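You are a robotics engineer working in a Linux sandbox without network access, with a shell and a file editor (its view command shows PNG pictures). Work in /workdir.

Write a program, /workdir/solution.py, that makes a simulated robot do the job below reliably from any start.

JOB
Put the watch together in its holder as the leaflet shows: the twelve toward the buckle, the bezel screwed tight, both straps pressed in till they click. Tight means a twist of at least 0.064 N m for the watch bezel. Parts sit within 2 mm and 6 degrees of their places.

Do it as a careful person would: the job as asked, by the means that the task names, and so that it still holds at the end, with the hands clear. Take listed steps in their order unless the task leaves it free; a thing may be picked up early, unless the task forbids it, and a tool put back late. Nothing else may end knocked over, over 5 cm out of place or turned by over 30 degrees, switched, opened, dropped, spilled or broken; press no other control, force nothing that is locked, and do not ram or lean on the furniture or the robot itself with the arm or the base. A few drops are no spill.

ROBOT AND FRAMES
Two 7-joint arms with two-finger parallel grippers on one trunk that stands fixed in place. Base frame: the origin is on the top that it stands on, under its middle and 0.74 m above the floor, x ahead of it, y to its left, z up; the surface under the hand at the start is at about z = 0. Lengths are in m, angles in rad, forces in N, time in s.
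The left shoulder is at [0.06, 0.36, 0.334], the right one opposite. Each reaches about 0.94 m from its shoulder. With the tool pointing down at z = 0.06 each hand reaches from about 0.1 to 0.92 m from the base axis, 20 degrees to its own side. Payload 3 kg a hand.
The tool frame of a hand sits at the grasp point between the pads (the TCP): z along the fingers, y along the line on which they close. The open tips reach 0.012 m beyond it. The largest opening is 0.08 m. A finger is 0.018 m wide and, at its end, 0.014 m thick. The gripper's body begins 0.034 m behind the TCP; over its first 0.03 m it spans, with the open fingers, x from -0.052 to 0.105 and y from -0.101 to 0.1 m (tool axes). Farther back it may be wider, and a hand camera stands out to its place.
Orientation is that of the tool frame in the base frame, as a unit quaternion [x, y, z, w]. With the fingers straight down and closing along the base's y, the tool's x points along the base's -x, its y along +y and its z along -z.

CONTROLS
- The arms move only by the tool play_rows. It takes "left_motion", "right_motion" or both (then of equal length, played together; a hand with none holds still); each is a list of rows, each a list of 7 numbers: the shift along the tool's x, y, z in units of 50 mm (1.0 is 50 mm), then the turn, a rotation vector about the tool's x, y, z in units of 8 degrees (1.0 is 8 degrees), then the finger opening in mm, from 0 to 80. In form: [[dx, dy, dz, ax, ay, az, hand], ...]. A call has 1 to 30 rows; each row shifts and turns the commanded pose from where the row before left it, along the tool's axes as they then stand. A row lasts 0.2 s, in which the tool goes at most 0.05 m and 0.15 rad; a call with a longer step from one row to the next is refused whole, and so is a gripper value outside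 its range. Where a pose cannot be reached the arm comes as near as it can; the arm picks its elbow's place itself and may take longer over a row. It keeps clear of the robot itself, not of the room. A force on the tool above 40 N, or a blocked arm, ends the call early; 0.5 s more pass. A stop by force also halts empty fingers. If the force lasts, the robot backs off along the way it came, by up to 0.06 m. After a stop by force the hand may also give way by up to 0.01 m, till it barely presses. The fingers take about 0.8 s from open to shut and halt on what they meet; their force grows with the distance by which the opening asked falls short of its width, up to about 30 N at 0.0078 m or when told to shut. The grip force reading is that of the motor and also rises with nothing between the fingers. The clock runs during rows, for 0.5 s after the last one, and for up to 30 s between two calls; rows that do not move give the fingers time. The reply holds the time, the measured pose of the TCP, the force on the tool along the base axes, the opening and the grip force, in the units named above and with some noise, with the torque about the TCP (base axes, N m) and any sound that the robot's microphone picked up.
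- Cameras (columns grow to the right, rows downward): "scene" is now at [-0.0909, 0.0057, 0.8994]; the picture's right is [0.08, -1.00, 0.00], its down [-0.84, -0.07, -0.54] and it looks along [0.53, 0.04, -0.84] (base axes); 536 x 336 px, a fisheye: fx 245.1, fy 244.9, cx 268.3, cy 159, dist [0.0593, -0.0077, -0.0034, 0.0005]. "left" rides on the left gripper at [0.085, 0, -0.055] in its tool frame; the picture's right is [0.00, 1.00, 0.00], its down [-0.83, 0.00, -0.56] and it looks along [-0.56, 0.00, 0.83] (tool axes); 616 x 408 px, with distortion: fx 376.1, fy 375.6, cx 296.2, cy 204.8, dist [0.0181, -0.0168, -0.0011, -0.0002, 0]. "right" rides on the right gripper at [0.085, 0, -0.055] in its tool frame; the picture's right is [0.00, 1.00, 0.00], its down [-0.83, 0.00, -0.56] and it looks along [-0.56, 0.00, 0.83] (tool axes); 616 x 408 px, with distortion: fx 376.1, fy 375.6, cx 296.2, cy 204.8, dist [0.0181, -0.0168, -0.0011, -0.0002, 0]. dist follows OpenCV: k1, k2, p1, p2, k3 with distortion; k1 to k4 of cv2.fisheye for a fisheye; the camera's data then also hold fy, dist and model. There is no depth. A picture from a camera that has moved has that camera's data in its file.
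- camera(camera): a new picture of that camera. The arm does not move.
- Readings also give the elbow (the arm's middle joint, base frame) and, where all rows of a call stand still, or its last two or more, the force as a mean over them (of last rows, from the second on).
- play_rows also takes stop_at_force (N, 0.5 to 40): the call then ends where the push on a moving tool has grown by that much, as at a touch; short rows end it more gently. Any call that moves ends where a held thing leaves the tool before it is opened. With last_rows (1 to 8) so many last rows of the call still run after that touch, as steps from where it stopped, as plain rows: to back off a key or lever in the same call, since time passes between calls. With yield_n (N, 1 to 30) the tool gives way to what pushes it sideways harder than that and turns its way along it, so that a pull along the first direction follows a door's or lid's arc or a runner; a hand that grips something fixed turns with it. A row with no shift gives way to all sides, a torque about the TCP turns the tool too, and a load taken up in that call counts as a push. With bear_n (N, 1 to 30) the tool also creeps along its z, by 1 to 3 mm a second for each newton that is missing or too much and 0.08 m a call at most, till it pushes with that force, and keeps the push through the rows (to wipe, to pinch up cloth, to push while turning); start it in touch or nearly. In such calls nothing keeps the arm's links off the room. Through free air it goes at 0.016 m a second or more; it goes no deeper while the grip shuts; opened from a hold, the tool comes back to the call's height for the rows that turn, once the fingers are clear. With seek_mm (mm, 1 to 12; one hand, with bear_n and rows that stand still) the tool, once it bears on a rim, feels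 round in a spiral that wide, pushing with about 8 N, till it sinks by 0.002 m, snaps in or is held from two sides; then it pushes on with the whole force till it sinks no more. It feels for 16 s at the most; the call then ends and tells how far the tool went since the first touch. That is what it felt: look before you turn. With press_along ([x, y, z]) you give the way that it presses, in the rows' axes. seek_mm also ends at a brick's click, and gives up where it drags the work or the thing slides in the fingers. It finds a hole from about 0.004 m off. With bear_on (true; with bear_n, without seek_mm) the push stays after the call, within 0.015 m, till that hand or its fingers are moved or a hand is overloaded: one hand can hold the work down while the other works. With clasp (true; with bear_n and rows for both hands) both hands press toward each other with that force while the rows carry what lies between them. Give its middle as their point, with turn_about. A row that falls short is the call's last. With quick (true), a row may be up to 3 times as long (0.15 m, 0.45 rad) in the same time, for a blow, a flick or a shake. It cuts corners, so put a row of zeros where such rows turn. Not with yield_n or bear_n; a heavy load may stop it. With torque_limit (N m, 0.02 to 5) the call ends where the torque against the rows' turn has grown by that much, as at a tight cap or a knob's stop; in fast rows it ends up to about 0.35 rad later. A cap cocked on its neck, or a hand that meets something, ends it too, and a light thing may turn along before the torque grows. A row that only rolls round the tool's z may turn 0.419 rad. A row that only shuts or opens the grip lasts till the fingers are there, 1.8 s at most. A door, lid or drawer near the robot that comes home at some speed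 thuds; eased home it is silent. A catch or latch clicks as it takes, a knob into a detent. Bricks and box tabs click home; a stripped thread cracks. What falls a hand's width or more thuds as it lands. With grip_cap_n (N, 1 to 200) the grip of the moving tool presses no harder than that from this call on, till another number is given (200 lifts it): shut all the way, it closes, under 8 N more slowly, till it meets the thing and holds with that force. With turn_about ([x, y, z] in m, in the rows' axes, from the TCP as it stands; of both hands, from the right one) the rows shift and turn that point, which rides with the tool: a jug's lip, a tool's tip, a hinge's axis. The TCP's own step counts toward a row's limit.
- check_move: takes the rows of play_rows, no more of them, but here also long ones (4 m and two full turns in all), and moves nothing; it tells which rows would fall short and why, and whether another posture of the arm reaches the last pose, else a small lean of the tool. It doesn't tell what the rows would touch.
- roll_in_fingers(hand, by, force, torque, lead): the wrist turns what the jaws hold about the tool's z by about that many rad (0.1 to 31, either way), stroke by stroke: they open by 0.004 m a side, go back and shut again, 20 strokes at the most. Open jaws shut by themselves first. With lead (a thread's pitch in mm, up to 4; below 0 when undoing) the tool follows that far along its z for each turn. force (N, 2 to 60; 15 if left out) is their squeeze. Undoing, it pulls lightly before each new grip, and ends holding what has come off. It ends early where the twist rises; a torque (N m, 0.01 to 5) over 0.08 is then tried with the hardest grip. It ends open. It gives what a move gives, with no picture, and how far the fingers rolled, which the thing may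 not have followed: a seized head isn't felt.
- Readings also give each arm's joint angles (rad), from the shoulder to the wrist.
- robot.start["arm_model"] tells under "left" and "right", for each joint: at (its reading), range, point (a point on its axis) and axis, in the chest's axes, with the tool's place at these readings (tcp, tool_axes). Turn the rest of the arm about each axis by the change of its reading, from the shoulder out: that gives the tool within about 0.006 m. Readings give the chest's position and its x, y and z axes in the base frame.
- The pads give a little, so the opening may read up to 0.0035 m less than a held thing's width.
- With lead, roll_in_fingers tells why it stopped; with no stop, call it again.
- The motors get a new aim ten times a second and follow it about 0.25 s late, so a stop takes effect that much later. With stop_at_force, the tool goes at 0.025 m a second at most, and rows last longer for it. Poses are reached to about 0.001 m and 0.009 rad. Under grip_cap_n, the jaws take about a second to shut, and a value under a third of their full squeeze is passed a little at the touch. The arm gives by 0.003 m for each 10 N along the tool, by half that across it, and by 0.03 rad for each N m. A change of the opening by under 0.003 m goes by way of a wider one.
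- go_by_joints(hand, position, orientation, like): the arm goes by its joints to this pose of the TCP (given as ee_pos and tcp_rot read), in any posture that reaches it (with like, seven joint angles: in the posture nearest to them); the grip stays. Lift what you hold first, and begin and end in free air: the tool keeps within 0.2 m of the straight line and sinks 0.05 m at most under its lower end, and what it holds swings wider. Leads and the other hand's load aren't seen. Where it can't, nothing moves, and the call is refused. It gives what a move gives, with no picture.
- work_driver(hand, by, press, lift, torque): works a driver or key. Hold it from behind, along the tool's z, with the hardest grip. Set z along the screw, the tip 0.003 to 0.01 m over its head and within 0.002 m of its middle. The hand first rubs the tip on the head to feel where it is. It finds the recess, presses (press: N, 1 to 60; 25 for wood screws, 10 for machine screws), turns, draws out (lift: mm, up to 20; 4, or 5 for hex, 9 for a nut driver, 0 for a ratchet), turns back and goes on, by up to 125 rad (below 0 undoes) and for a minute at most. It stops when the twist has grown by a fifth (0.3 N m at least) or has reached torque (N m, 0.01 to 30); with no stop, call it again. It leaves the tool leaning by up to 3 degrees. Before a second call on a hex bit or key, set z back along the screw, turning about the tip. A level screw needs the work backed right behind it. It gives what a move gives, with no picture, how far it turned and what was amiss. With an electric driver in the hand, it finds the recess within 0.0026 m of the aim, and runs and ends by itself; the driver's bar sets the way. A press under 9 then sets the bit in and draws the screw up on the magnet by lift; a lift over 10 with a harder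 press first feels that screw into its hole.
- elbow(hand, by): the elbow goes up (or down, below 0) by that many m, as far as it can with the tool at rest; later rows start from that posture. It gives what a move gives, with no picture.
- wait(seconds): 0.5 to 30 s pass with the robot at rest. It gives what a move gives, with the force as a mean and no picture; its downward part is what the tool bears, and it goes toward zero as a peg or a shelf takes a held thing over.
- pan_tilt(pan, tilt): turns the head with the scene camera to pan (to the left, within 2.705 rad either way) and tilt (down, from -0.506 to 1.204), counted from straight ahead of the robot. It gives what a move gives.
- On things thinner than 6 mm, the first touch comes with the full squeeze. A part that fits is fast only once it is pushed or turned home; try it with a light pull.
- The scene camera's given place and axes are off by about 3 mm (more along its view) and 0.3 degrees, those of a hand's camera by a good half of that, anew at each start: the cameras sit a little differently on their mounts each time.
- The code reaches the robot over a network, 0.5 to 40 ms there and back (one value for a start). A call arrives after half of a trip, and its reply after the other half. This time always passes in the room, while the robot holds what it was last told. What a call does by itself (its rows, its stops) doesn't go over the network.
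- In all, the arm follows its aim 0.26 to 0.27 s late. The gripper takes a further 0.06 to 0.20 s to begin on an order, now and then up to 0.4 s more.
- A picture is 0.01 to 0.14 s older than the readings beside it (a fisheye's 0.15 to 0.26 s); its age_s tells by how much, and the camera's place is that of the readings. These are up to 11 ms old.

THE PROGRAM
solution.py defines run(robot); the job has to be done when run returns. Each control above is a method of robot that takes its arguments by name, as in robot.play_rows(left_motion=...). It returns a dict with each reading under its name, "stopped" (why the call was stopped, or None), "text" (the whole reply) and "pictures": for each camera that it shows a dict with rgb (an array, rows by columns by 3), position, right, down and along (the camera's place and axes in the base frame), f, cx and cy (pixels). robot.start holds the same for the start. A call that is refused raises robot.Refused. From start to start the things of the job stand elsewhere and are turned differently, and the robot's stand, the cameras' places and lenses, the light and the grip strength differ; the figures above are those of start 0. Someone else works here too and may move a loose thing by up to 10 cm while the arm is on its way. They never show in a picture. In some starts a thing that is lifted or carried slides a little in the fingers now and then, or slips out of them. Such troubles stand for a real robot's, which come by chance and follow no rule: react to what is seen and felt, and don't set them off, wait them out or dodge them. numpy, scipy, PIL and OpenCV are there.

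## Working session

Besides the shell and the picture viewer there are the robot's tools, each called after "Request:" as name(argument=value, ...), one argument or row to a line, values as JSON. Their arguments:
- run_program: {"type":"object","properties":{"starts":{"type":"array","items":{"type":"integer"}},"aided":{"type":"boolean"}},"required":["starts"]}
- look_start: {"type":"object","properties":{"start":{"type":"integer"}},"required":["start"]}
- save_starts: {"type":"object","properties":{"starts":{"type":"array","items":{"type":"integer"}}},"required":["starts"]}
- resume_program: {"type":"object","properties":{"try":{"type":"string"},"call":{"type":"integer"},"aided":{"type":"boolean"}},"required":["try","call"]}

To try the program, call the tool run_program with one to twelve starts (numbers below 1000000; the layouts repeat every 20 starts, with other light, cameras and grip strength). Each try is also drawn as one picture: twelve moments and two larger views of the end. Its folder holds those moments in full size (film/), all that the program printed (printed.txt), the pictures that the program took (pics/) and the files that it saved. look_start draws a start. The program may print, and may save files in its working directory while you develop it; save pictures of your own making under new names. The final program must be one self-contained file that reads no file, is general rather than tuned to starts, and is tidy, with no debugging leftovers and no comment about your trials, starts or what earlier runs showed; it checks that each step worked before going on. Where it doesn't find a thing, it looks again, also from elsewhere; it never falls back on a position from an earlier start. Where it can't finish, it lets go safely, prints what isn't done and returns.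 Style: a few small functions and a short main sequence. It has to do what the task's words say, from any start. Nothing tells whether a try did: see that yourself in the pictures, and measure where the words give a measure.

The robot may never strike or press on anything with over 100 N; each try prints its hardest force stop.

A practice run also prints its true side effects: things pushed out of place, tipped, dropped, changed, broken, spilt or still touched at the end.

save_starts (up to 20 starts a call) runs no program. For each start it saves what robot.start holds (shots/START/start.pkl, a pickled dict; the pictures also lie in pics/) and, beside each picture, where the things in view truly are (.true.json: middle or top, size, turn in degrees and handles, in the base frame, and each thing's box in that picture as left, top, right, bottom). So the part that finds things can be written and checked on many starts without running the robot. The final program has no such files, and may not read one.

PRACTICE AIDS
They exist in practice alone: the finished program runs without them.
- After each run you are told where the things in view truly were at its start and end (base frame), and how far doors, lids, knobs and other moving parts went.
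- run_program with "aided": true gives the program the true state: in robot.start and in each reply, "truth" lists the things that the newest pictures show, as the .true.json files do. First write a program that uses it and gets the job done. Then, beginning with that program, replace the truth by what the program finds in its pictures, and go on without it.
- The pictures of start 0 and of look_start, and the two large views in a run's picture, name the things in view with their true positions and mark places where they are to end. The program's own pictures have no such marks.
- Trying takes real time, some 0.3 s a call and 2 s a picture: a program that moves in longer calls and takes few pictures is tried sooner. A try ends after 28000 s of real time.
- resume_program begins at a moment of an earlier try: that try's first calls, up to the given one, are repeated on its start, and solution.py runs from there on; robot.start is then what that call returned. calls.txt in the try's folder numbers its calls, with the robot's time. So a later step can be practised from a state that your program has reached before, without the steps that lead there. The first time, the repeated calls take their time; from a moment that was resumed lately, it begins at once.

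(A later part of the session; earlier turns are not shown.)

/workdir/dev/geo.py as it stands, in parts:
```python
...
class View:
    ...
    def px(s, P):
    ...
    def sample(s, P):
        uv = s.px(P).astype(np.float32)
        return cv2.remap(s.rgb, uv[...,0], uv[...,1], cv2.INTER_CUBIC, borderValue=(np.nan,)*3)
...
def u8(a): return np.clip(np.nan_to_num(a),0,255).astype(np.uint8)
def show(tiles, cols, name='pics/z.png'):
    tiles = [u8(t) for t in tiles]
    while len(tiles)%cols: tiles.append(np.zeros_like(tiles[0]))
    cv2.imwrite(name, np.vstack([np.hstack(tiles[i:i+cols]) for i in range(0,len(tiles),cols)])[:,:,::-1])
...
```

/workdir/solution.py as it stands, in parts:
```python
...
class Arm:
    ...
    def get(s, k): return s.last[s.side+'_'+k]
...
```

Request:
run_program(
  starts=[4],
  aided=true,
)

```text
start 4: the program ran to its end; ended at 36 s after 216 calls; force stops 0; side effects: none; picture: runs/021_start4/film.png
truly, at the start (base frame, m): watch movement middle [0.203, 0.15, 0.026], turned -115.0 degrees; watch bezel middle [0.143, -0.118, 0.027], turned -90.0 degrees; buckle strap middle [0.267, -0.063, 0.024], turned -90.0 degrees; long watch strap middle [0.267, 0.161, 0.023], turned -90.0 degrees; watch leaflet middle [0.436, 0.111, 0.133], turned -83.0 degrees; watch board middle [0.188, 0.05, 0.018], turned -90.0 degrees
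truly, at the end (base frame, m): watch movement middle [0.203, 0.15, 0.026], turned -115.0 degrees; watch bezel middle [0.143, -0.118, 0.027], turned -90.0 degrees; buckle strap middle [0.267, -0.063, 0.024], turned -90.0 degrees; long watch strap middle [0.267, 0.161, 0.023], turned -90.0 degrees
1, 1]
R [0.2375 0.1    0.    ] (0.03, -0.04, 0.1) spacer [1, 1, 1, 1, 1, 1, 1, 1]
park None [0.3999 0.4203 0.5799] [0.134, -0.613, -0.194, 1.998, -0.112, 1.74, -0.047] [-0.0523, 0.3907, 0.6389]
R [0.2875 0.15   0.    ] (0, 0, 0.032) spacer [0, 0, 0, 1, 1, 1, 1, 1]
R [0.2875 0.15   0.    ] (0, 0, 0.085) spacer [0, 0, 0, 1, 1, 1, 1, 1]
R [0.2875 0.15   0.    ] (0, 0.05, 0.085) spacer [0, 0, 0, 1, 1, 1, 1, 1]
R [0.2875 0.15   0.    ] (0, -0.05, 0.085) spacer [1, 1, 1, 1, 1, 1, 1, 1]
R [0.2875 0.15   0.    ] (0.03, 0.04, 0.1) spacer [0, 0, 1, 1, 1, 1, 1, 1]
R [0.2875 0.15   0.    ] (0.03, -0.04, 0.1) spacer [1, 1, 1, 1, 1, 1, 1, 1]
park None [0.4001 0.4203 0.5801] [-0.052, -0.597, -0.079, 1.998, -0.044, 1.733, -0.126] [-0.0517, 0.3619, 0.6377]
R [0.2875 0.2    0.    ] (0, 0, 0.032) spacer [0, 0, 0, 0, 1, 1, 1, 1]
R [0.2875 0.2    0.    ] (0, 0, 0.085) spacer [0, 0, 0, 0, 1, 1, 1, 1]
R [0.2875 0.2    0.    ] (0, 0.05, 0.085) spacer [0, 0, 0, 0, 0, 1, 1, 1]
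R [0.2875 0.2    0.    ] (0, -0.05, 0.085) spacer [1, 1, 1, 1, 1, 1, 1, 0]
R [0.2875 0.2    0.    ] (0.03, 0.04, 0.1) spacer [0, 0, 0, 0, 1, 1, 1, 1]
R [0.2875 0.2    0.    ] (0.03, -0.04, 0.1) spacer [1, 1, 1, 1, 1, 1, 1, 1]
(False, "right hand would fall short: row 4 (row 4: the arm would meet the robot's body; short by 0.039 m and 0.0 rad; no clear posture reaches the last pose from here; it does with the tool turned by [-0.175, 0.192, -0.035] rad about the base axes)")
right go [0.3  0.05 0.33] err mm [ 0.7 -1.3 -3.9] deg [ 0.16 -0.   -0.08] F [-0.1, 0.1, 0.6] q [1.009, -0.209, 0.03, 2.321, 0.009, 1.033, -0.538]
park None [ 0.3999 -0.4201  0.5804] [-0.15, -0.592, -0.017, 1.997, -0.005, 1.737, -0.166] [-0.0472, -0.3457, 0.6437]
joints None [0.2996 0.0002 0.3297] [0.972, -0.344, 0.01, 2.445, 0.002, 1.04, -0.592]
left go [0.3  0.   0.12] err mm [-2.  -0.5 -0.2] deg [0.   0.16 0.08] F [-0.6, -0.5, 0.1] q [0.948, 0.086, 0.038, 2.628, -0.009, 0.428, -0.578]
(False, "left hand would fall short: row 4 (row 4: the arm would meet the robot's body; short by 0.035 m and 0.0 rad; no clear posture reaches the last pose from here; it does with the tool turned by [0.0, 0.262, 0.0] rad about the base axes)")
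(True, 'every row is in reach')
(True, 'every row is in reach')
left go [0.3  0.   0.33] err mm [1.3 0.5 1.1] deg [-0.08  0.08  0.08] F [0.9, -0.1, -0.5] q [0.969, -0.344, 0.01, 2.44, 0.003, 1.044, -0.595]
park None [0.3996 0.42   0.58  ] [-0.145, -0.595, -0.021, 1.998, -0.007, 1.735, -0.161] [-0.0471, 0.3466, 0.642]
```

```bash
cd /workdir; cut -c1-420 runs/021_start4/printed.txt; ls runs/021_start4/pics
```

```text
left go [0.4466 0.4255 0.42  ] err mm [ 0.8  1.9 -0.6] deg [0. 0. 0.] F [0.3, 0.2, 0.5] q [-0.154, -0.525, -0.016, 2.365, -0.009, 1.302, -0.166]
park None [0.4003 0.4196 0.5797] [-0.148, -0.593, -0.016, 2.0, -0.009, 1.733, -0.164] [-0.0474, 0.3458, 0.6418]
right go [ 0.4844 -0.0271  0.42  ] err mm [ 0.6 -0.3 -2. ] deg [0. 0. 0.] F [0.6, 0.1, 0.3] q [0.571, -0.072, 0.091, 1.929, 0.007, 1.283, 0.66]
park None [ 0.3997 -0.4204  0.5799] [-0.148, -0.593, -0.016, 1.998, -0.012, 1.735, -0.164] [-0.0459, -0.3434, 0.6422]
joints None [0.2998 0.0502 0.33  ] [0.997, -0.209, 0.044, 2.309, 0.01, 1.045, -0.538]
right go [0.3  0.05 0.12] err mm [-1.1 -0.3  3.8] deg [ 0.16  0.16 -0.08] F [-0.1, 0.6, 0.5] q [0.969, 0.169, 0.072, 2.485, -0.023, 0.49, -0.51]
park None [0.4    0.4201 0.58  ] [0.834, -0.791, -0.557, 1.972, -0.4, 1.854, 0.307] [-0.0262, 0.5166, 0.6036]
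R [0.1875 0.05   0.    ] (0, 0, 0.032) spacer [0, 1, 1, 1, 1, 1, 0, 0]
R [0.1875 0.05   0.    ] (0, 0, 0.085) spacer [0, 1, 1, 1, 1, 1, 0, 0]
R [0.1875 0.05   0.    ] (0, 0.05, 0.085) spacer [0, 0, 1, 1, 1, 1, 1, 1]
R [0.1875 0.05   0.    ] (0, -0.05, 0.085) spacer [1, 1, 1, 1, 1, 0, 0, 0]
R [0.1875 0.05   0.    ] (0.03, 0.04, 0.1) spacer [0, 1, 1, 1, 1, 1, 1, 1]
R [0.1875 0.05   0.    ] (0.03, -0.04, 0.1) spacer [1, 1, 1, 1, 1, 1, 1, 0]
park None [0.4004 0.4199 0.5804] [0.475, -0.67, -0.389, 1.988, -0.244, 1.775, 0.11] [-0.0473, 0.4514, 0.629]
R [0.2375 0.1    0.    ] (0, 0, 0.032) spacer [0, 0, 1, 1, 1, 1, 1, 0]
R [0.2375 0.1    0.    ] (0, 0, 0.085) spacer [0, 0, 1, 1, 1, 1, 1, 1]
R [0.2375 0.1    0.    ] (0, 0.05, 0.085) spacer [0, 0, 0, 0, 1, 1, 1, 1]
R [0.2375 0.1    0.    ] (0, -0.05, 0.085) spacer [1, 1, 1, 1, 1, 1, 0, 0]
R [0.2375 0.1    0.    ] (0.03, 0.04, 0.1) spacer [0, 1, 1, 1, 1, 1, 1, 1]
R [0.2375 0.1    0.    ] (0.03, -0.04, 0.1) spacer [1, 1, 1, 1, 1, 1, 1, 1]
park None [0.3999 0.4203 0.5799] [0.134, -0.613, -0.194, 1.998, -0.112, 1.74, -0.047] [-0.0523, 0.3907, 0.6389]
R [0.2875 0.15   0.    ] (0, 0, 0.032) spacer [0, 0, 0, 1, 1, 1, 1, 1]
R [0.2875 0.15   0.    ] (0, 0, 0.085) spacer [0, 0, 0, 1, 1, 1, 1, 1]
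R [0.2875 0.15   0.    ] (0, 0.05, 0.085) spacer [0, 0, 0, 1, 1, 1, 1, 1]
R [0.2875 0.15   0.    ] (0, -0.05, 0.085) spacer [1, 1, 1, 1, 1, 1, 1, 1]
R [0.2875 0.15   0.    ] (0.03, 0.04, 0.1) spacer [0, 0, 1, 1, 1, 1, 1, 1]
R [0.2875 0.15   0.    ] (0.03, -0.04, 0.1) spacer [1, 1, 1, 1, 1, 1, 1, 1]
park None [0.4001 0.4203 0.5801] [-0.052, -0.597, -0.079, 1.998, -0.044, 1.733, -0.126] [-0.0517, 0.3619, 0.6377]
R [0.2875 0.2    0.    ] (0, 0, 0.032) spacer [0, 0, 0, 0, 1, 1, 1, 1]
R [0.2875 0.2    0.    ] (0, 0, 0.085) spacer [0, 0, 0, 0, 1, 1, 1, 1]
R [0.2875 0.2    0.    ] (0, 0.05, 0.085) spacer [0, 0, 0, 0, 0, 1, 1, 1]
R [0.2875 0.2    0.    ] (0, -0.05, 0.085) spacer [1, 1, 1, 1, 1, 1, 1, 0]
R [0.2875 0.2    0.    ] (0.03, 0.04, 0.1) spacer [0, 0, 0, 0, 1, 1, 1, 1]
R [0.2875 0.2    0.    ] (0.03, -0.04, 0.1) spacer [1, 1, 1, 1, 1, 1, 1, 1]
(False, "right hand would fall short: row 4 (row 4: the arm would meet the robot's body; short by 0.039 m and 0.0 rad; no clear posture reaches the last pose from here; it does with the tool turned by [-0.175, 0.192, -0.035] rad about the base axes)")
right go [0.3  0.05 0.33] err mm [ 0.7 -1.3 -3.9] deg [ 0.16 -0.   -0.08] F [-0.1, 0.1, 0.6] q [1.009, -0.209, 0.03, 2.321, 0.009, 1.033, -0.538]
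park None [ 0.3999 -0.4201  0.5804] [-0.15, -0.592, -0.017, 1.997, -0.005, 1.737, -0.166] [-0.0472, -0.3457, 0.6437]
joints None [0.2996 0.0002 0.3297] [0.972, -0.344, 0.01, 2.445, 0.002, 1.04, -0.592]
left go [0.3  0.   0.12] err mm [-2.  -0.5 -0.2] deg [0.   0.16 0.08] F [-0.6, -0.5, 0.1] q [0.948, 0.086, 0.038, 2.628, -0.009, 0.428, -0.578]
(False, "left hand would fall short: row 4 (row 4: the arm would meet the robot's body; short by 0.035 m and 0.0 rad; no clear posture reaches the last pose from here; it does with the tool turned by [0.0, 0.262, 0.0] rad about the base axes)")
(True, 'every row is in reach')
(True, 'every row is in reach')
left go [0.3  0.   0.33] err mm [1.3 0.5 1.1] deg [-0.08  0.08  0.08] F [0.9, -0.1, -0.5] q [0.969, -0.344, 0.01, 2.44, 0.003, 1.044, -0.595]
park None [0.3996 0.42   0.58  ] [-0.145, -0.595, -0.021, 1.998, -0.007, 1.735, -0.161] [-0.0471, 0.3466, 0.642]
000_left.json
000_left.png
000_right.json
000_right.png
000_scene.json
000_scene.png
010_scene.json
010_scene.png
060_scene.json
060_scene.png
110_scene.json
110_scene.png
160_scene.json
160_scene.png
```

```bash
mkdir -p /workdir/src; cd /workdir; cat > src/a_head.py <<'EOF'
"""Assembles the watch in its holder: spacer, movement, dial rim, glass, bezel, then both straps."""
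import cv2
import numpy as np
from scipy.spatial.transform import Rotation

MM = 0.001
DEG = np.pi / 180
UP = np.array([0.0, 0.0, 1.0])
TIP = 12 * MM                                   # the fingertips reach this far beyond the TCP


class Trouble(Exception):
    """A step cannot go on as planned."""


# ---------------------------------------------------------------- poses (4 x 4 matrices)

def pose(x=0.0, y=0.0, z=0.0, turn=(0.0, 0.0, 0.0)):
    matrix = np.eye(4)
    matrix[:3, :3] = Rotation.from_rotvec(turn).as_matrix()
    matrix[:3, 3] = x, y, z
    return matrix


def spin(angle):
    return pose(turn=angle * UP)


FLIP = pose(turn=(0.0, np.pi, 0.0))             # turns a frame with z up into a tool pointing down
inverse = np.linalg.inv


def place(frame):
    return frame[:3, 3]


def split(frame):
    """The tilt (a level rotation vector) and the yaw of a frame whose z points more or less up."""
    axis = np.cross(UP, frame[:3, 2])
    tilt = axis * np.arccos(np.clip(frame[2, 2], -1, 1)) / max(np.linalg.norm(axis), 1e-9)
    level = pose(turn=-tilt) @ frame
    return tilt, np.arctan2(level[1, 0], level[0, 0])


def tool_at(point, yaw, tilt=(0.0, 0.0, 0.0)):
    return pose(*point, turn=tilt) @ spin(yaw) @ FLIP


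def at_height(frame, z):
    return pose(z=z - frame[2, 3]) @ frame


def wrap(angle):
    return (angle + np.pi) % (2 * np.pi) - np.pi
EOF
cat > src/d_arm.py <<'EOF'


# ---------------------------------------------------------------- the arms

class Arm:
    def __init__(self, robot, side):
        self.robot, self.side = robot, side
        self.sign = 1 if side == 'right' else -1
        self.shoulder = np.array([0.06, -0.36 * self.sign])
        self.reply = robot.start
        self.width = 80.0
        self.mount = np.eye(4)

    def read(self, name):
        return self.reply[f'{self.side}_{name}']

    def tool(self):
        return pose(*self.read('ee_pos'), turn=Rotation.from_quat(self.read('tcp_rot')).as_rotvec())

    def bearing(self, point):
        dx, dy = point[:2] - self.shoulder
        return np.arctan2(dy, dx)

    def state(self, tool):
        """Place, tilt and yaw of a tool pose, the yaw counted within the travel of the wrist."""
        tilt, yaw = split(tool @ FLIP)
        middle = self.sign * 125 * DEG
        return np.r_[place(tool), tilt, middle + wrap(yaw - middle)]

    def rows(self, goals, step, turn=0.12):
        rows, here = [], self.tool()
        for goal in goals:
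            start, end = self.state(here), self.state(goal)
            change = end - start
            count = max(np.linalg.norm(change[:3]) / step, np.linalg.norm(change[3:]) / turn, 1)
            for state in np.linspace(start, end, int(np.ceil(count)) + 1)[1:]:
                there = tool_at(state[:3], state[6], state[3:6])
                move = inverse(here) @ there
                roll = Rotation.from_matrix(move[:3, :3]).as_rotvec()
                rows.append(np.r_[place(move) / (50 * MM), roll / (8 * DEG), self.width].tolist())
                here = there
        return rows

    def reaches(self, *goals):
        rows = self.rows(goals, step=0.15, turn=0.6)
        return 'every row is in reach' in self.robot.check_move(**{f'{self.side}_motion': rows})['text']

    def play(self, rows, rest=1, **options):
        """Plays the rows and some still ones; tells why they were stopped, if they were."""
        rows = rows + [[0.0] * 6 + [self.width]] * rest
        for first in range(0, len(rows), 30):
            self.reply = self.robot.play_rows(**{f'{self.side}_motion': rows[first:first + 30]}, **options)
            if self.reply['stopped']:
                break
        return self.reply['stopped']

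    def move(self, *goals, step=0.04):
        stopped = self.play(self.rows(goals, step))
        if stopped or np.linalg.norm(place(self.tool()) - place(goals[-1])) > 12 * MM:
            raise Trouble(f'the {self.side} hand did not get where it should ({stopped})')

    def feel(self, goal, force=3.0):
        """Goes slowly to the goal; tells whether something was touched on the way."""
        return bool(self.play(self.rows([goal], 3 * MM), stop_at_force=force))

    def settle(self, goal, within, tries=12):
        """Small corrections till the TCP is within so much of the goal along each axis."""
        for _ in range(tries):
            error = place(goal) - place(self.tool())
            off = np.abs(error) > within
            if not off.any():
                break
            shift = off * np.sign(error) * np.maximum(0.7 * np.abs(error), 0.3 * MM)
            self.move(pose(*shift) @ self.tool())

    def grip(self, width, rest=1, **options):
        self.width = width
        self.play([], rest, **options)

    def swing(self, tool, like):
        self.reply = self.robot.go_by_joints(
            hand=self.side, position=place(tool).tolist(),
            orientation=Rotation.from_matrix(tool[:3, :3]).as_quat().tolist(), like=[float(q) for q in like])
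        if self.reply['stopped']:
            raise Trouble(f'the {self.side} arm was stopped ({self.reply["stopped"]})')

    def park(self, facing=None):
        """Up and out of the way, with the narrow side of the shoulder toward the given point."""
        if self.tool()[2, 3] < 0.33:
            self.move(at_height(self.tool(), 0.36))
        turn = 0.0 if facing is None else self.sign * self.bearing(facing)
        self.swing(tool_at((0.40, -0.42 * self.sign, 0.58), 0.0), [turn, -0.6, -turn, 2.0, 0.0, 1.7, 0.0])

    def come(self, point):
        """From the parking place to high above the point."""
        turn = self.sign * self.bearing(point)
        self.swing(tool_at((*point[:2], 0.34), self.sign * 90 * DEG), [turn, -0.2, 0.0, 2.3, 0.0, 1.0, turn - 90 * DEG])
EOF
cat src/a_head.py src/d_arm.py > solution.py; cat >> solution.py <<'EOF'

def run(robot):
    import pickle
    S = []
    def look(A, tag):
        r = robot.camera(camera=A.side)
        S.append(dict(pic=r['pictures'][A.side], side=A.side, tag=tag, tool=A.tool(), opening=A.read('opening'), truth=r.get('truth')))
    L, R = Arm(robot, 'left'), Arm(robot, 'right')
    for A in (L, R):
        S.append(dict(pic=robot.start['pictures'][A.side], side=A.side, tag='start', tool=A.tool(), opening=A.read('opening'), truth=None))
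        A.park()
    robot.pan_tilt(pan=0.15, tilt=1.15)
    r = robot.camera(camera='scene')
    S.append(dict(pic=r['pictures']['scene'], side='scene', tag='scene', truth=r['truth']))
    mv = [t for t in r['truth']+robot.start['truth'] if t['name'] == 'watch movement'][0]['centre']
    B = np.array([mv[0]-0.0155, mv[1]-0.1, 0]); print(B)
    L.park(B+[-0.045,0.165,0])
    R.come(B+[0.06,0,0])
    for dy in (-0.06, 0.06):
        R.move(tool_at(B+[0.06,dy,0.25], np.pi)); look(R, 'survey')
    for name, dx, dy, yaw in (('case',-0.0495,0,90),('spacer',-0.045,0.165,135),('movement',0.015,0.1,90),('long',0.0795,0.1,90),('glass',0.025,0,90),('rim',0.015,-0.1,90),('buckle',0.0795,-0.1,90),('bezel',-0.045,-0.168,-90)):
        A = R
        if name == 'bezel':
            if B[1] < 0.06:
                R.park(B+[dx,dy,0]); L.come(B+[0.06,0,0]); A = L
                for d in (-0.06, 0.06):
                    L.move(tool_at(B+[0.06,d,0.25], np.pi)); look(L, 'survey')
            else: yaw = 90
        n = 0
        for ox, oy in ((-0.02,0.04),(-0.02,-0.04),(0.02,0.04),(0.02,-0.04),(0.04,0)):
            g = tool_at(B+[dx,dy,0.11], yaw*DEG) @ pose(ox, oy, 0)
            if n < 2 and A.reaches(g):
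                A.move(g); look(A, name); n += 1; print(name, ox, oy)
    A.park()
    pickle.dump(S, open('data.pkl','wb'))
EOF
```

```text
(no output)
```

Request:
run_program(
  starts=[20,24,34,43,51,66,79,90],
  aided=true,
)

```text
start 20: the program ran to its end; ended at 59 s after 68 calls; force stops 0; side effects: none; picture: runs/022_start20/film.png
truly, at the start (base frame, m): movement spacer ring middle [0.243, 0.165, 0.025], turned -90.0 degrees; watch movement middle [0.303, 0.1, 0.026], turned -115.0 degrees; watch bezel middle [0.243, -0.168, 0.027], turned -90.0 degrees; buckle strap middle [0.367, -0.113, 0.024], turned -90.0 degrees; long watch strap middle [0.367, 0.111, 0.023], turned -90.0 degrees; watch leaflet middle [0.549, -0.047, 0.133], turned -81.0 degrees; cloth basket middle [0.423, -0.5, 0.04], turned -90.0 degrees; purple display cloth middle [0.487, -0.548, 0.034]
truly, at the end (base frame, m): watch movement middle [0.303, 0.1, 0.026], turned -115.0 degrees; dial rim middle [0.303, -0.1, 0.024], turned -90.0 degrees; watch bezel middle [0.243, -0.168, 0.027], turned -90.0 degrees; buckle strap middle [0.367, -0.113, 0.024], turned -90.0 degrees; long watch strap middle [0.367, 0.111, 0.023], turned -90.0 degrees
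[0.2875 0.     0.    ]
case -0.02 0.04
case -0.02 -0.04
spacer -0.02 0.04
spacer -0.02 -0.04
movement -0.02 0.04
movement -0.02 -0.04
long -0.02 0.04
long -0.02 -0.04
glass -0.02 0.04
glass -0.02 -0.04
rim -0.02 0.04
rim -0.02 -0.04
buckle -0.02 0.04
buckle -0.02 -0.04
bezel -0.02 0.04
bezel -0.02 -0.04

start 24: the program ran to its end; ended at 62 s after 69 calls; force stops 0; side effects: none; picture: runs/022_start24/film.png
truly, at the start (base frame, m): watch movement middle [0.203, 0.15, 0.026], turned -115.0 degrees; watch bezel middle [0.143, -0.118, 0.027], turned -90.0 degrees; buckle strap middle [0.267, -0.063, 0.024], turned -90.0 degrees; long watch strap middle [0.267, 0.161, 0.023], turned -90.0 degrees; watch leaflet middle [0.436, 0.111, 0.133], turned -83.0 degrees; watch board middle [0.188, 0.05, 0.018], turned -90.0 degrees
truly, at the end (base frame, m): watch movement middle [0.203, 0.15, 0.026], turned -115.0 degrees; dial rim middle [0.203, -0.05, 0.024], turned -90.0 degrees; watch bezel middle [0.143, -0.118, 0.027], turned -90.0 degrees; buckle strap middle [0.267, -0.063, 0.024], turned -90.0 degrees; long watch strap middle [0.267, 0.161, 0.023], turned -90.0 degrees
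[0.1875 0.05   0.    ]
case -0.02 0.04
case -0.02 -0.04
spacer -0.02 0.04
spacer -0.02 -0.04
movement -0.02 0.04
movement -0.02 -0.04
long -0.02 0.04
long -0.02 -0.04
glass -0.02 0.04
glass -0.02 -0.04
rim -0.02 0.04
rim -0.02 -0.04
buckle -0.02 0.04
buckle -0.02 -0.04
bezel -0.02 0.04
bezel -0.02 -0.04

start 34: the program ran to its end; ended at 46 s after 62 calls; force stops 0; side effects: none; picture: runs/022_start34/film.png
truly, at the start (base frame, m): watch movement middle [0.303, 0.3, 0.026], turned -115.0 degrees; watch bezel middle [0.243, 0.032, 0.027], turned -90.0 degrees; buckle strap middle [0.367, 0.087, 0.024], turned -90.0 degrees; long watch strap middle [0.367, 0.311, 0.023], turned -90.0 degrees; watch leaflet middle [0.53, 0.145, 0.133], turned -86.0 degrees; watch board middle [0.288, 0.2, 0.018], turned -90.0 degrees; open watch case middle [0.236, 0.2, 0.035], turned -90.0 degrees
truly, at the end (base frame, m): watch movement middle [0.303, 0.3, 0.026], turned -115.0 degrees; watch bezel middle [0.243, 0.032, 0.027], turned -90.0 degrees; buckle strap middle [0.367, 0.087, 0.024], turned -90.0 degrees; long watch strap middle [0.367, 0.311, 0.023], turned -90.0 degrees
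[0.2875 0.2    0.    ]
case -0.02 0.04
case -0.02 -0.04
spacer -0.02 -0.04
spacer 0.02 0.04
movement -0.02 0.04
movement -0.02 -0.04
long -0.02 0.04
long -0.02 -0.04
glass -0.02 0.04
glass -0.02 -0.04
rim -0.02 0.04
rim -0.02 -0.04
buckle -0.02 0.04
buckle -0.02 -0.04
bezel -0.02 0.04
bezel -0.02 -0.04

start 43: the program ran to its end; ended at 46 s after 61 calls; force stops 0; side effects: none; picture: runs/022_start43/film.png
truly, at the start (base frame, m): watch movement middle [0.253, 0.2, 0.026], turned -115.0 degrees; watch bezel middle [0.193, -0.068, 0.027], turned -90.0 degrees; buckle strap middle [0.317, -0.013, 0.024], turned -90.0 degrees; long watch strap middle [0.317, 0.211, 0.023], turned -90.0 degrees; watch leaflet middle [0.473, 0.01, 0.133], turned -87.0 degrees
truly, at the end (base frame, m): watch movement middle [0.253, 0.2, 0.026], turned -115.0 degrees; watch bezel middle [0.193, -0.068, 0.027], turned -90.0 degrees; buckle strap middle [0.317, -0.013, 0.024], turned -90.0 degrees; long watch strap middle [0.317, 0.211, 0.023], turned -90.0 degrees
[0.2375 0.1    0.    ]
case -0.02 0.04
case -0.02 -0.04
spacer -0.02 0.04
spacer -0.02 -0.04
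movement -0.02 0.04
movement -0.02 -0.04
long -0.02 0.04
long -0.02 -0.04
glass -0.02 0.04
glass -0.02 -0.04
rim -0.02 0.04
rim -0.02 -0.04
buckle -0.02 0.04
buckle -0.02 -0.04
bezel -0.02 0.04
bezel -0.02 -0.04

start 51: the program ran to its end; ended at 45 s after 60 calls; force stops 0; side effects: none; picture: runs/022_start51/film.png
truly, at the start (base frame, m): movement spacer ring middle [0.243, 0.265, 0.025], turned -90.0 degrees; watch movement middle [0.303, 0.2, 0.026], turned -115.0 degrees; watch bezel middle [0.243, -0.068, 0.027], turned -90.0 degrees; buckle strap middle [0.367, -0.013, 0.024], turned -90.0 degrees; long watch strap middle [0.367, 0.211, 0.023], turned -90.0 degrees; watch leaflet middle [0.569, 0.206, 0.133], turned -94.0 degrees; open watch case middle [0.236, 0.1, 0.035], turned -90.0 degrees
truly, at the end (base frame, m): watch movement middle [0.303, 0.2, 0.026], turned -115.0 degrees; watch bezel middle [0.243, -0.068, 0.027], turned -90.0 degrees; buckle strap middle [0.367, -0.013, 0.024], turned -90.0 degrees; long watch strap middle [0.367, 0.211, 0.023], turned -90.0 degrees
[0.2875 0.1    0.    ]
case -0.02 0.04
case -0.02 -0.04
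spacer -0.02 0.04
spacer -0.02 -0.04
movement -0.02 0.04
movement -0.02 -0.04
long -0.02 0.04
long -0.02 -0.04
glass -0.02 0.04
glass -0.02 -0.04
rim -0.02 0.04
rim -0.02 -0.04
buckle -0.02 0.04
buckle -0.02 -0.04
bezel -0.02 0.04
bezel -0.02 -0.04

start 66: the program ran to its end; ended at 61 s after 67 calls; force stops 0; side effects: none; picture: runs/022_start66/film.png
truly, at the start (base frame, m): movement spacer ring middle [0.193, 0.215, 0.025], turned -90.0 degrees; watch movement middle [0.253, 0.15, 0.026], turned -115.0 degrees; watch bezel middle [0.193, -0.118, 0.027], turned -90.0 degrees; buckle strap middle [0.317, -0.063, 0.024], turned -90.0 degrees; long watch strap middle [0.317, 0.161, 0.023], turned -90.0 degrees; watch leaflet middle [0.524, 0.062, 0.133], turned -89.0 degrees
truly, at the end (base frame, m): watch movement middle [0.253, 0.15, 0.026], turned -115.0 degrees; dial rim middle [0.253, -0.05, 0.024], turned -90.0 degrees; watch bezel middle [0.193, -0.118, 0.027], turned -90.0 degrees; buckle strap middle [0.317, -0.063, 0.024], turned -90.0 degrees; long watch strap middle [0.317, 0.161, 0.023], turned -90.0 degrees
[0.2375 0.05   0.    ]
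case -0.02 0.04
case -0.02 -0.04
spacer -0.02 0.04
spacer -0.02 -0.04
movement -0.02 0.04
movement -0.02 -0.04
long -0.02 0.04
long -0.02 -0.04
glass -0.02 0.04
glass -0.02 -0.04
rim -0.02 0.04
rim -0.02 -0.04
buckle -0.02 0.04
buckle -0.02 -0.04
bezel -0.02 0.04
bezel -0.02 -0.04

start 79: the program ran to its end; ended at 61 s after 68 calls; force stops 0; side effects: none; picture: runs/022_start79/film.png
truly, at the start (base frame, m): watch movement middle [0.253, 0.1, 0.026], turned -115.0 degrees; watch bezel middle [0.193, -0.168, 0.027], turned -90.0 degrees; buckle strap middle [0.317, -0.113, 0.024], turned -90.0 degrees; long watch strap middle [0.317, 0.111, 0.023], turned -90.0 degrees; watch leaflet middle [0.501, -0.047, 0.133], turned -98.0 degrees; purple display cloth middle [0.437, -0.548, 0.034]; cloth basket middle [0.373, -0.5, 0.04], turned -90.0 degrees; pink polishing cloth middle [0.291, -0.484, 0.04]
truly, at the end (base frame, m): watch movement middle [0.253, 0.1, 0.026], turned -115.0 degrees; dial rim middle [0.253, -0.1, 0.024], turned -90.0 degrees; watch bezel middle [0.193, -0.168, 0.027], turned -90.0 degrees; buckle strap middle [0.317, -0.113, 0.024], turned -90.0 degrees; long watch strap middle [0.317, 0.111, 0.023], turned -90.0 degrees
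[0.2375 0.     0.    ]
case -0.02 0.04
case -0.02 -0.04
spacer -0.02 0.04
spacer -0.02 -0.04
movement -0.02 0.04
movement -0.02 -0.04
long -0.02 0.04
long -0.02 -0.04
glass -0.02 0.04
glass -0.02 -0.04
rim -0.02 0.04
rim -0.02 -0.04
buckle -0.02 0.04
buckle -0.02 -0.04
bezel -0.02 0.04
bezel -0.02 -0.04

start 90: the program ran to its end; ended at 45 s after 61 calls; force stops 0; side effects: none; picture: runs/022_start90/film.png
truly, at the start (base frame, m): watch movement middle [0.303, 0.25, 0.026], turned -115.0 degrees; watch bezel middle [0.243, -0.018, 0.027], turned -90.0 degrees; buckle strap middle [0.367, 0.037, 0.024], turned -90.0 degrees; long watch strap middle [0.367, 0.261, 0.023], turned -90.0 degrees; watch leaflet middle [0.558, 0.08, 0.133], turned -83.0 degrees; watch board middle [0.288, 0.15, 0.018], turned -90.0 degrees; open watch case middle [0.236, 0.15, 0.035], turned -90.0 degrees
truly, at the end (base frame, m): watch movement middle [0.303, 0.25, 0.026], turned -115.0 degrees; watch bezel middle [0.243, -0.018, 0.027], turned -90.0 degrees; buckle strap middle [0.367, 0.037, 0.024], turned -90.0 degrees; long watch strap middle [0.367, 0.261, 0.023], turned -90.0 degrees
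[0.2875 0.15   0.    ]
case -0.02 0.04
case -0.02 -0.04
spacer -0.02 0.04
spacer -0.02 -0.04
movement -0.02 0.04
movement -0.02 -0.04
long -0.02 0.04
long -0.02 -0.04
glass -0.02 0.04
glass -0.02 -0.04
rim -0.02 0.04
rim -0.02 -0.04
buckle -0.02 0.04
buckle -0.02 -0.04
bezel -0.02 0.04
bezel -0.02 -0.04
```

```bash
cd /workdir; cat > dev/t5.py <<'EOF'
import sys; sys.path.insert(0,'dev')
from geo import *
T=[]
for k in (20,24,34,43,51,79):
    S = pickle.load(open(f'runs/022_start{k}/data.pkl','rb'))
    T.append([s for s in S if s['tag']=='survey'][0]['pic']['rgb'])
show(T,2)
EOF
python dev/t5.py
```

```text
(no output)
```

View /workdir/pics/z.png

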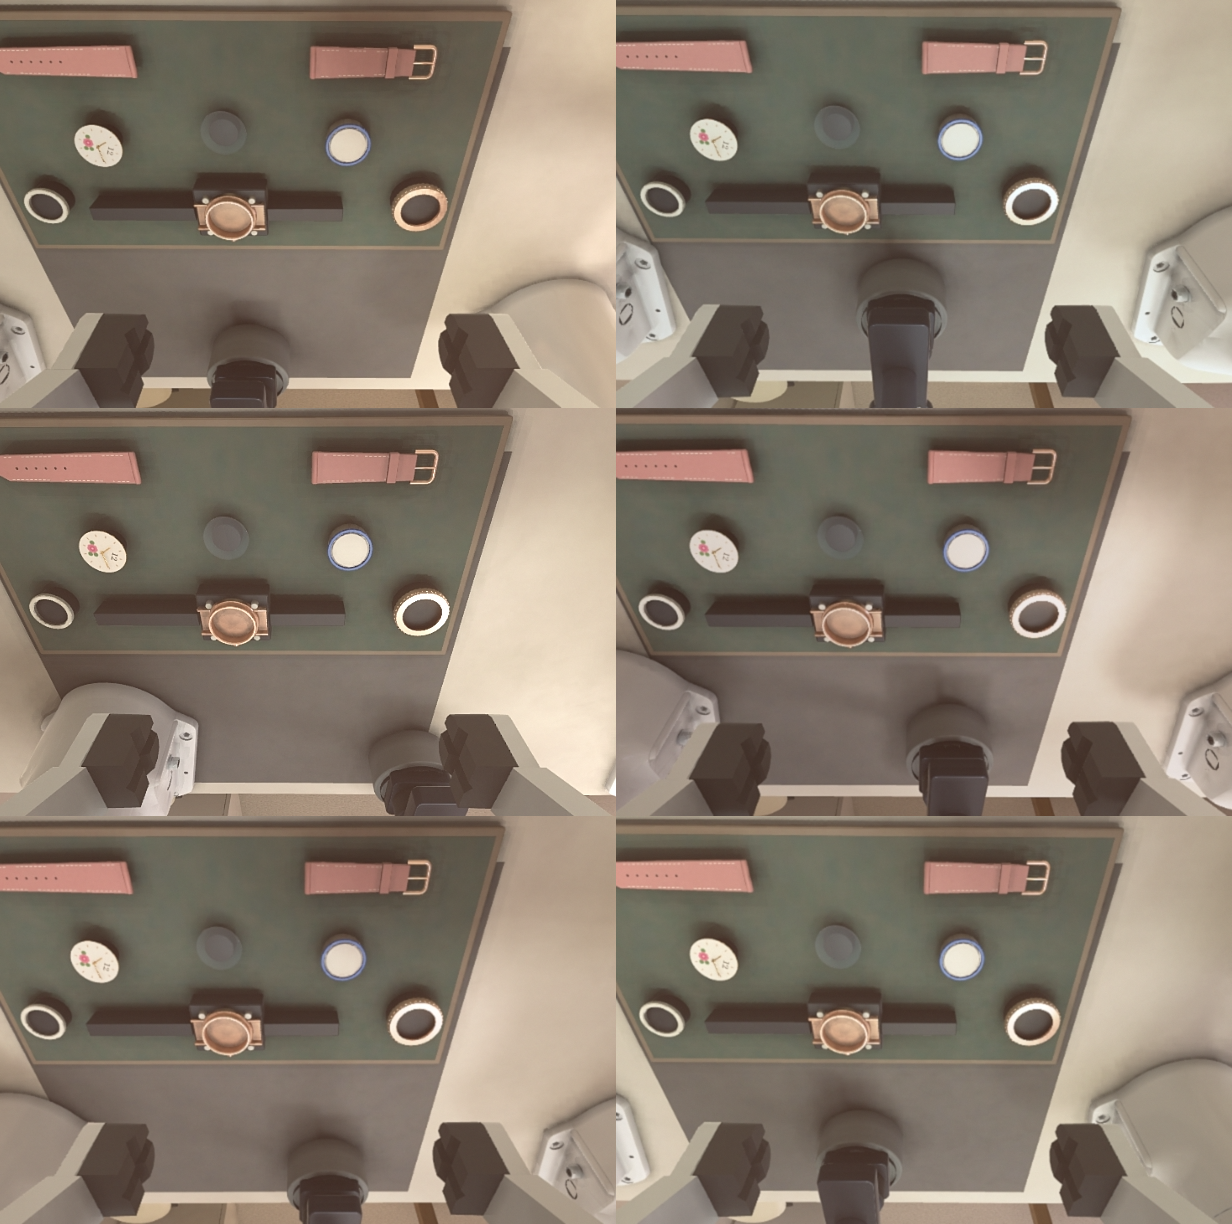

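```bash
cd /workdir; cat > dev/t5.py <<'EOF'
import sys; sys.path.insert(0,'dev')
from geo import *
T=[]
for k in (20,24,34,43):
    S = pickle.load(open(f'runs/022_start{k}/data.pkl','rb'))
    for tag in ('case','spacer','movement','glass','rim','bezel'):
        s=[s for s in S if s['tag']==tag][0]
        mv=[t for t in [x for x in S if x['tag']=='survey'][0]['truth'] if t['name']=='watch movement'][0]['centre']
        B=np.array([mv[0]-0.0155,mv[1]-0.1,0])
        off=dict(case=(-0.0495,0,.035),spacer=(-0.045,0.165,.025),movement=(.015,.1,.025),glass=(.025,0,.025),rim=(.015,-.1,.025),bezel=(-.045,-.168,.025))[tag]
        u,v=View(s['pic']).px(B+off).astype(int)
        im=np.pad(s['pic']['rgb'],((100,100),(100,100),(0,0)))
        T.append(im[v:v+200,u:u+200])
show(T,6)
EOF
python dev/t5.py
```

```text
(no output)
```

View /workdir/pics/z.png

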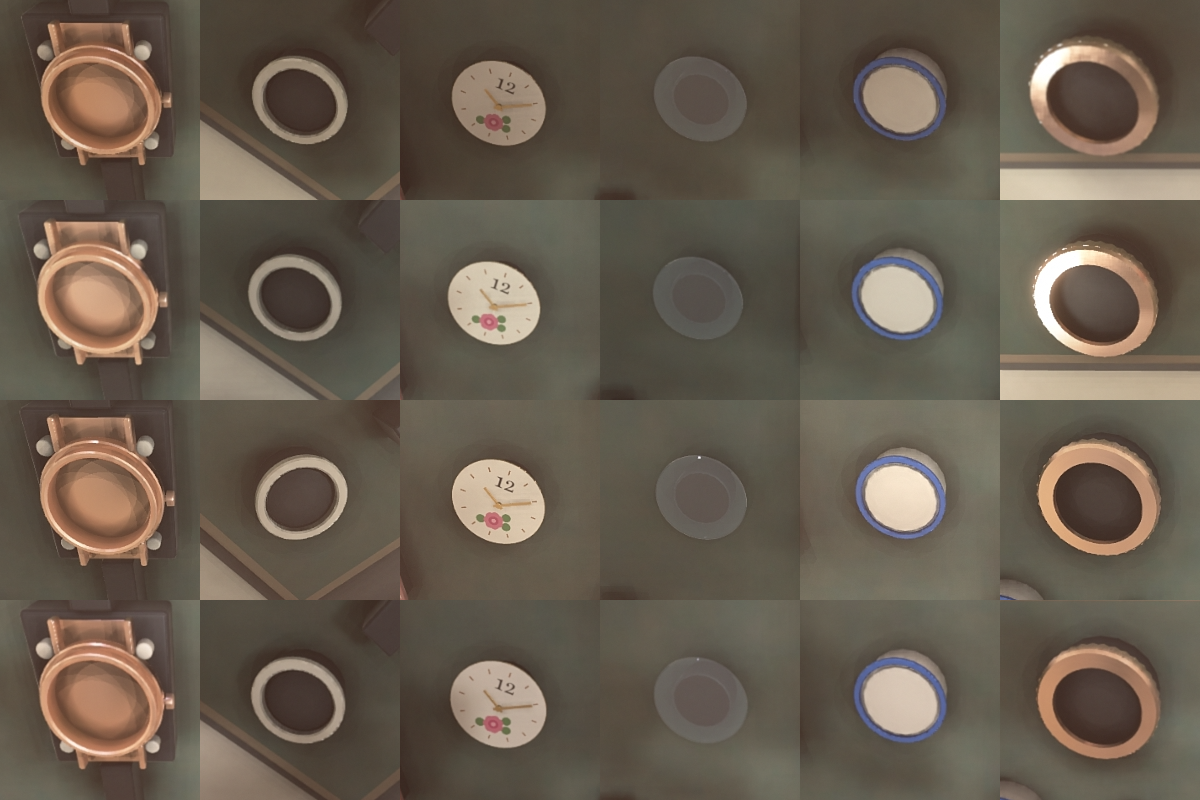

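```bash
cd /workdir; cat > dev/t6.py <<'EOF'
import sys; sys.path.insert(0,'dev')
from geo import *
s = pickle.load(open('shots/0/start.pkl','rb'))
fix = np.load('dev/fix0R.npy'); print(fix)
v = View(s['pictures']['right'], fix)
R = Rot.from_quat(s['right_tcp_rot']); p = np.array(s['right_ee_pos'])
T=[]
res=0.0001
for sg in (-1,1):
    Y,Z = np.meshgrid(sg*np.arange(0.035,0.06,res), np.arange(0.018,-0.022,-res))
    im = v.sample(p+R.apply(np.stack([np.full_like(Y,0.009),Y,Z],-1).reshape(-1,3)).reshape(*Y.shape,3))
    im=u8(im*1.3).copy()
    for k in range(0,400,10): cv2.line(im,(0,k),(8 if (k-180)%50==0 else 3,k),(255,0,0)); cv2.line(im,(k,0),(k,8 if k%50==0 else 3),(255,0,0))
    T.append(im)
for sg in (-1,1):
    Y,X = np.meshgrid(sg*np.arange(0.035,0.06,res), np.arange(0.018,-0.022,-res))
    im = v.sample(p+R.apply(np.stack([X,Y,np.full_like(Y,-0.007)],-1).reshape(-1,3)).reshape(*Y.shape,3))
    im=u8(im*1.3).copy()
    for k in range(0,400,10): cv2.line(im,(0,k),(8 if (k-180)%50==0 else 3,k),(255,0,0)); cv2.line(im,(k,0),(k,8 if k%50==0 else 3),(255,0,0))
    T.append(im)
show([t[:400,:250] for t in T],4)
print(s['pictures']['right']['position'], s['pictures']['right']['along'], s['right_ee_pos'], s['right_tcp_rot'])
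EOF
python dev/t6.py
```

```text
[ 0.0004 -0.0002  0.0034 -0.0008 -0.0023 -0.0019]
[ 0.4981 -0.2132  0.387 ] [ 0.5619  0.0019 -0.8272] [0.5834, -0.2128, 0.3321] [0.0, 1.0, 0.0, 0.0]
```

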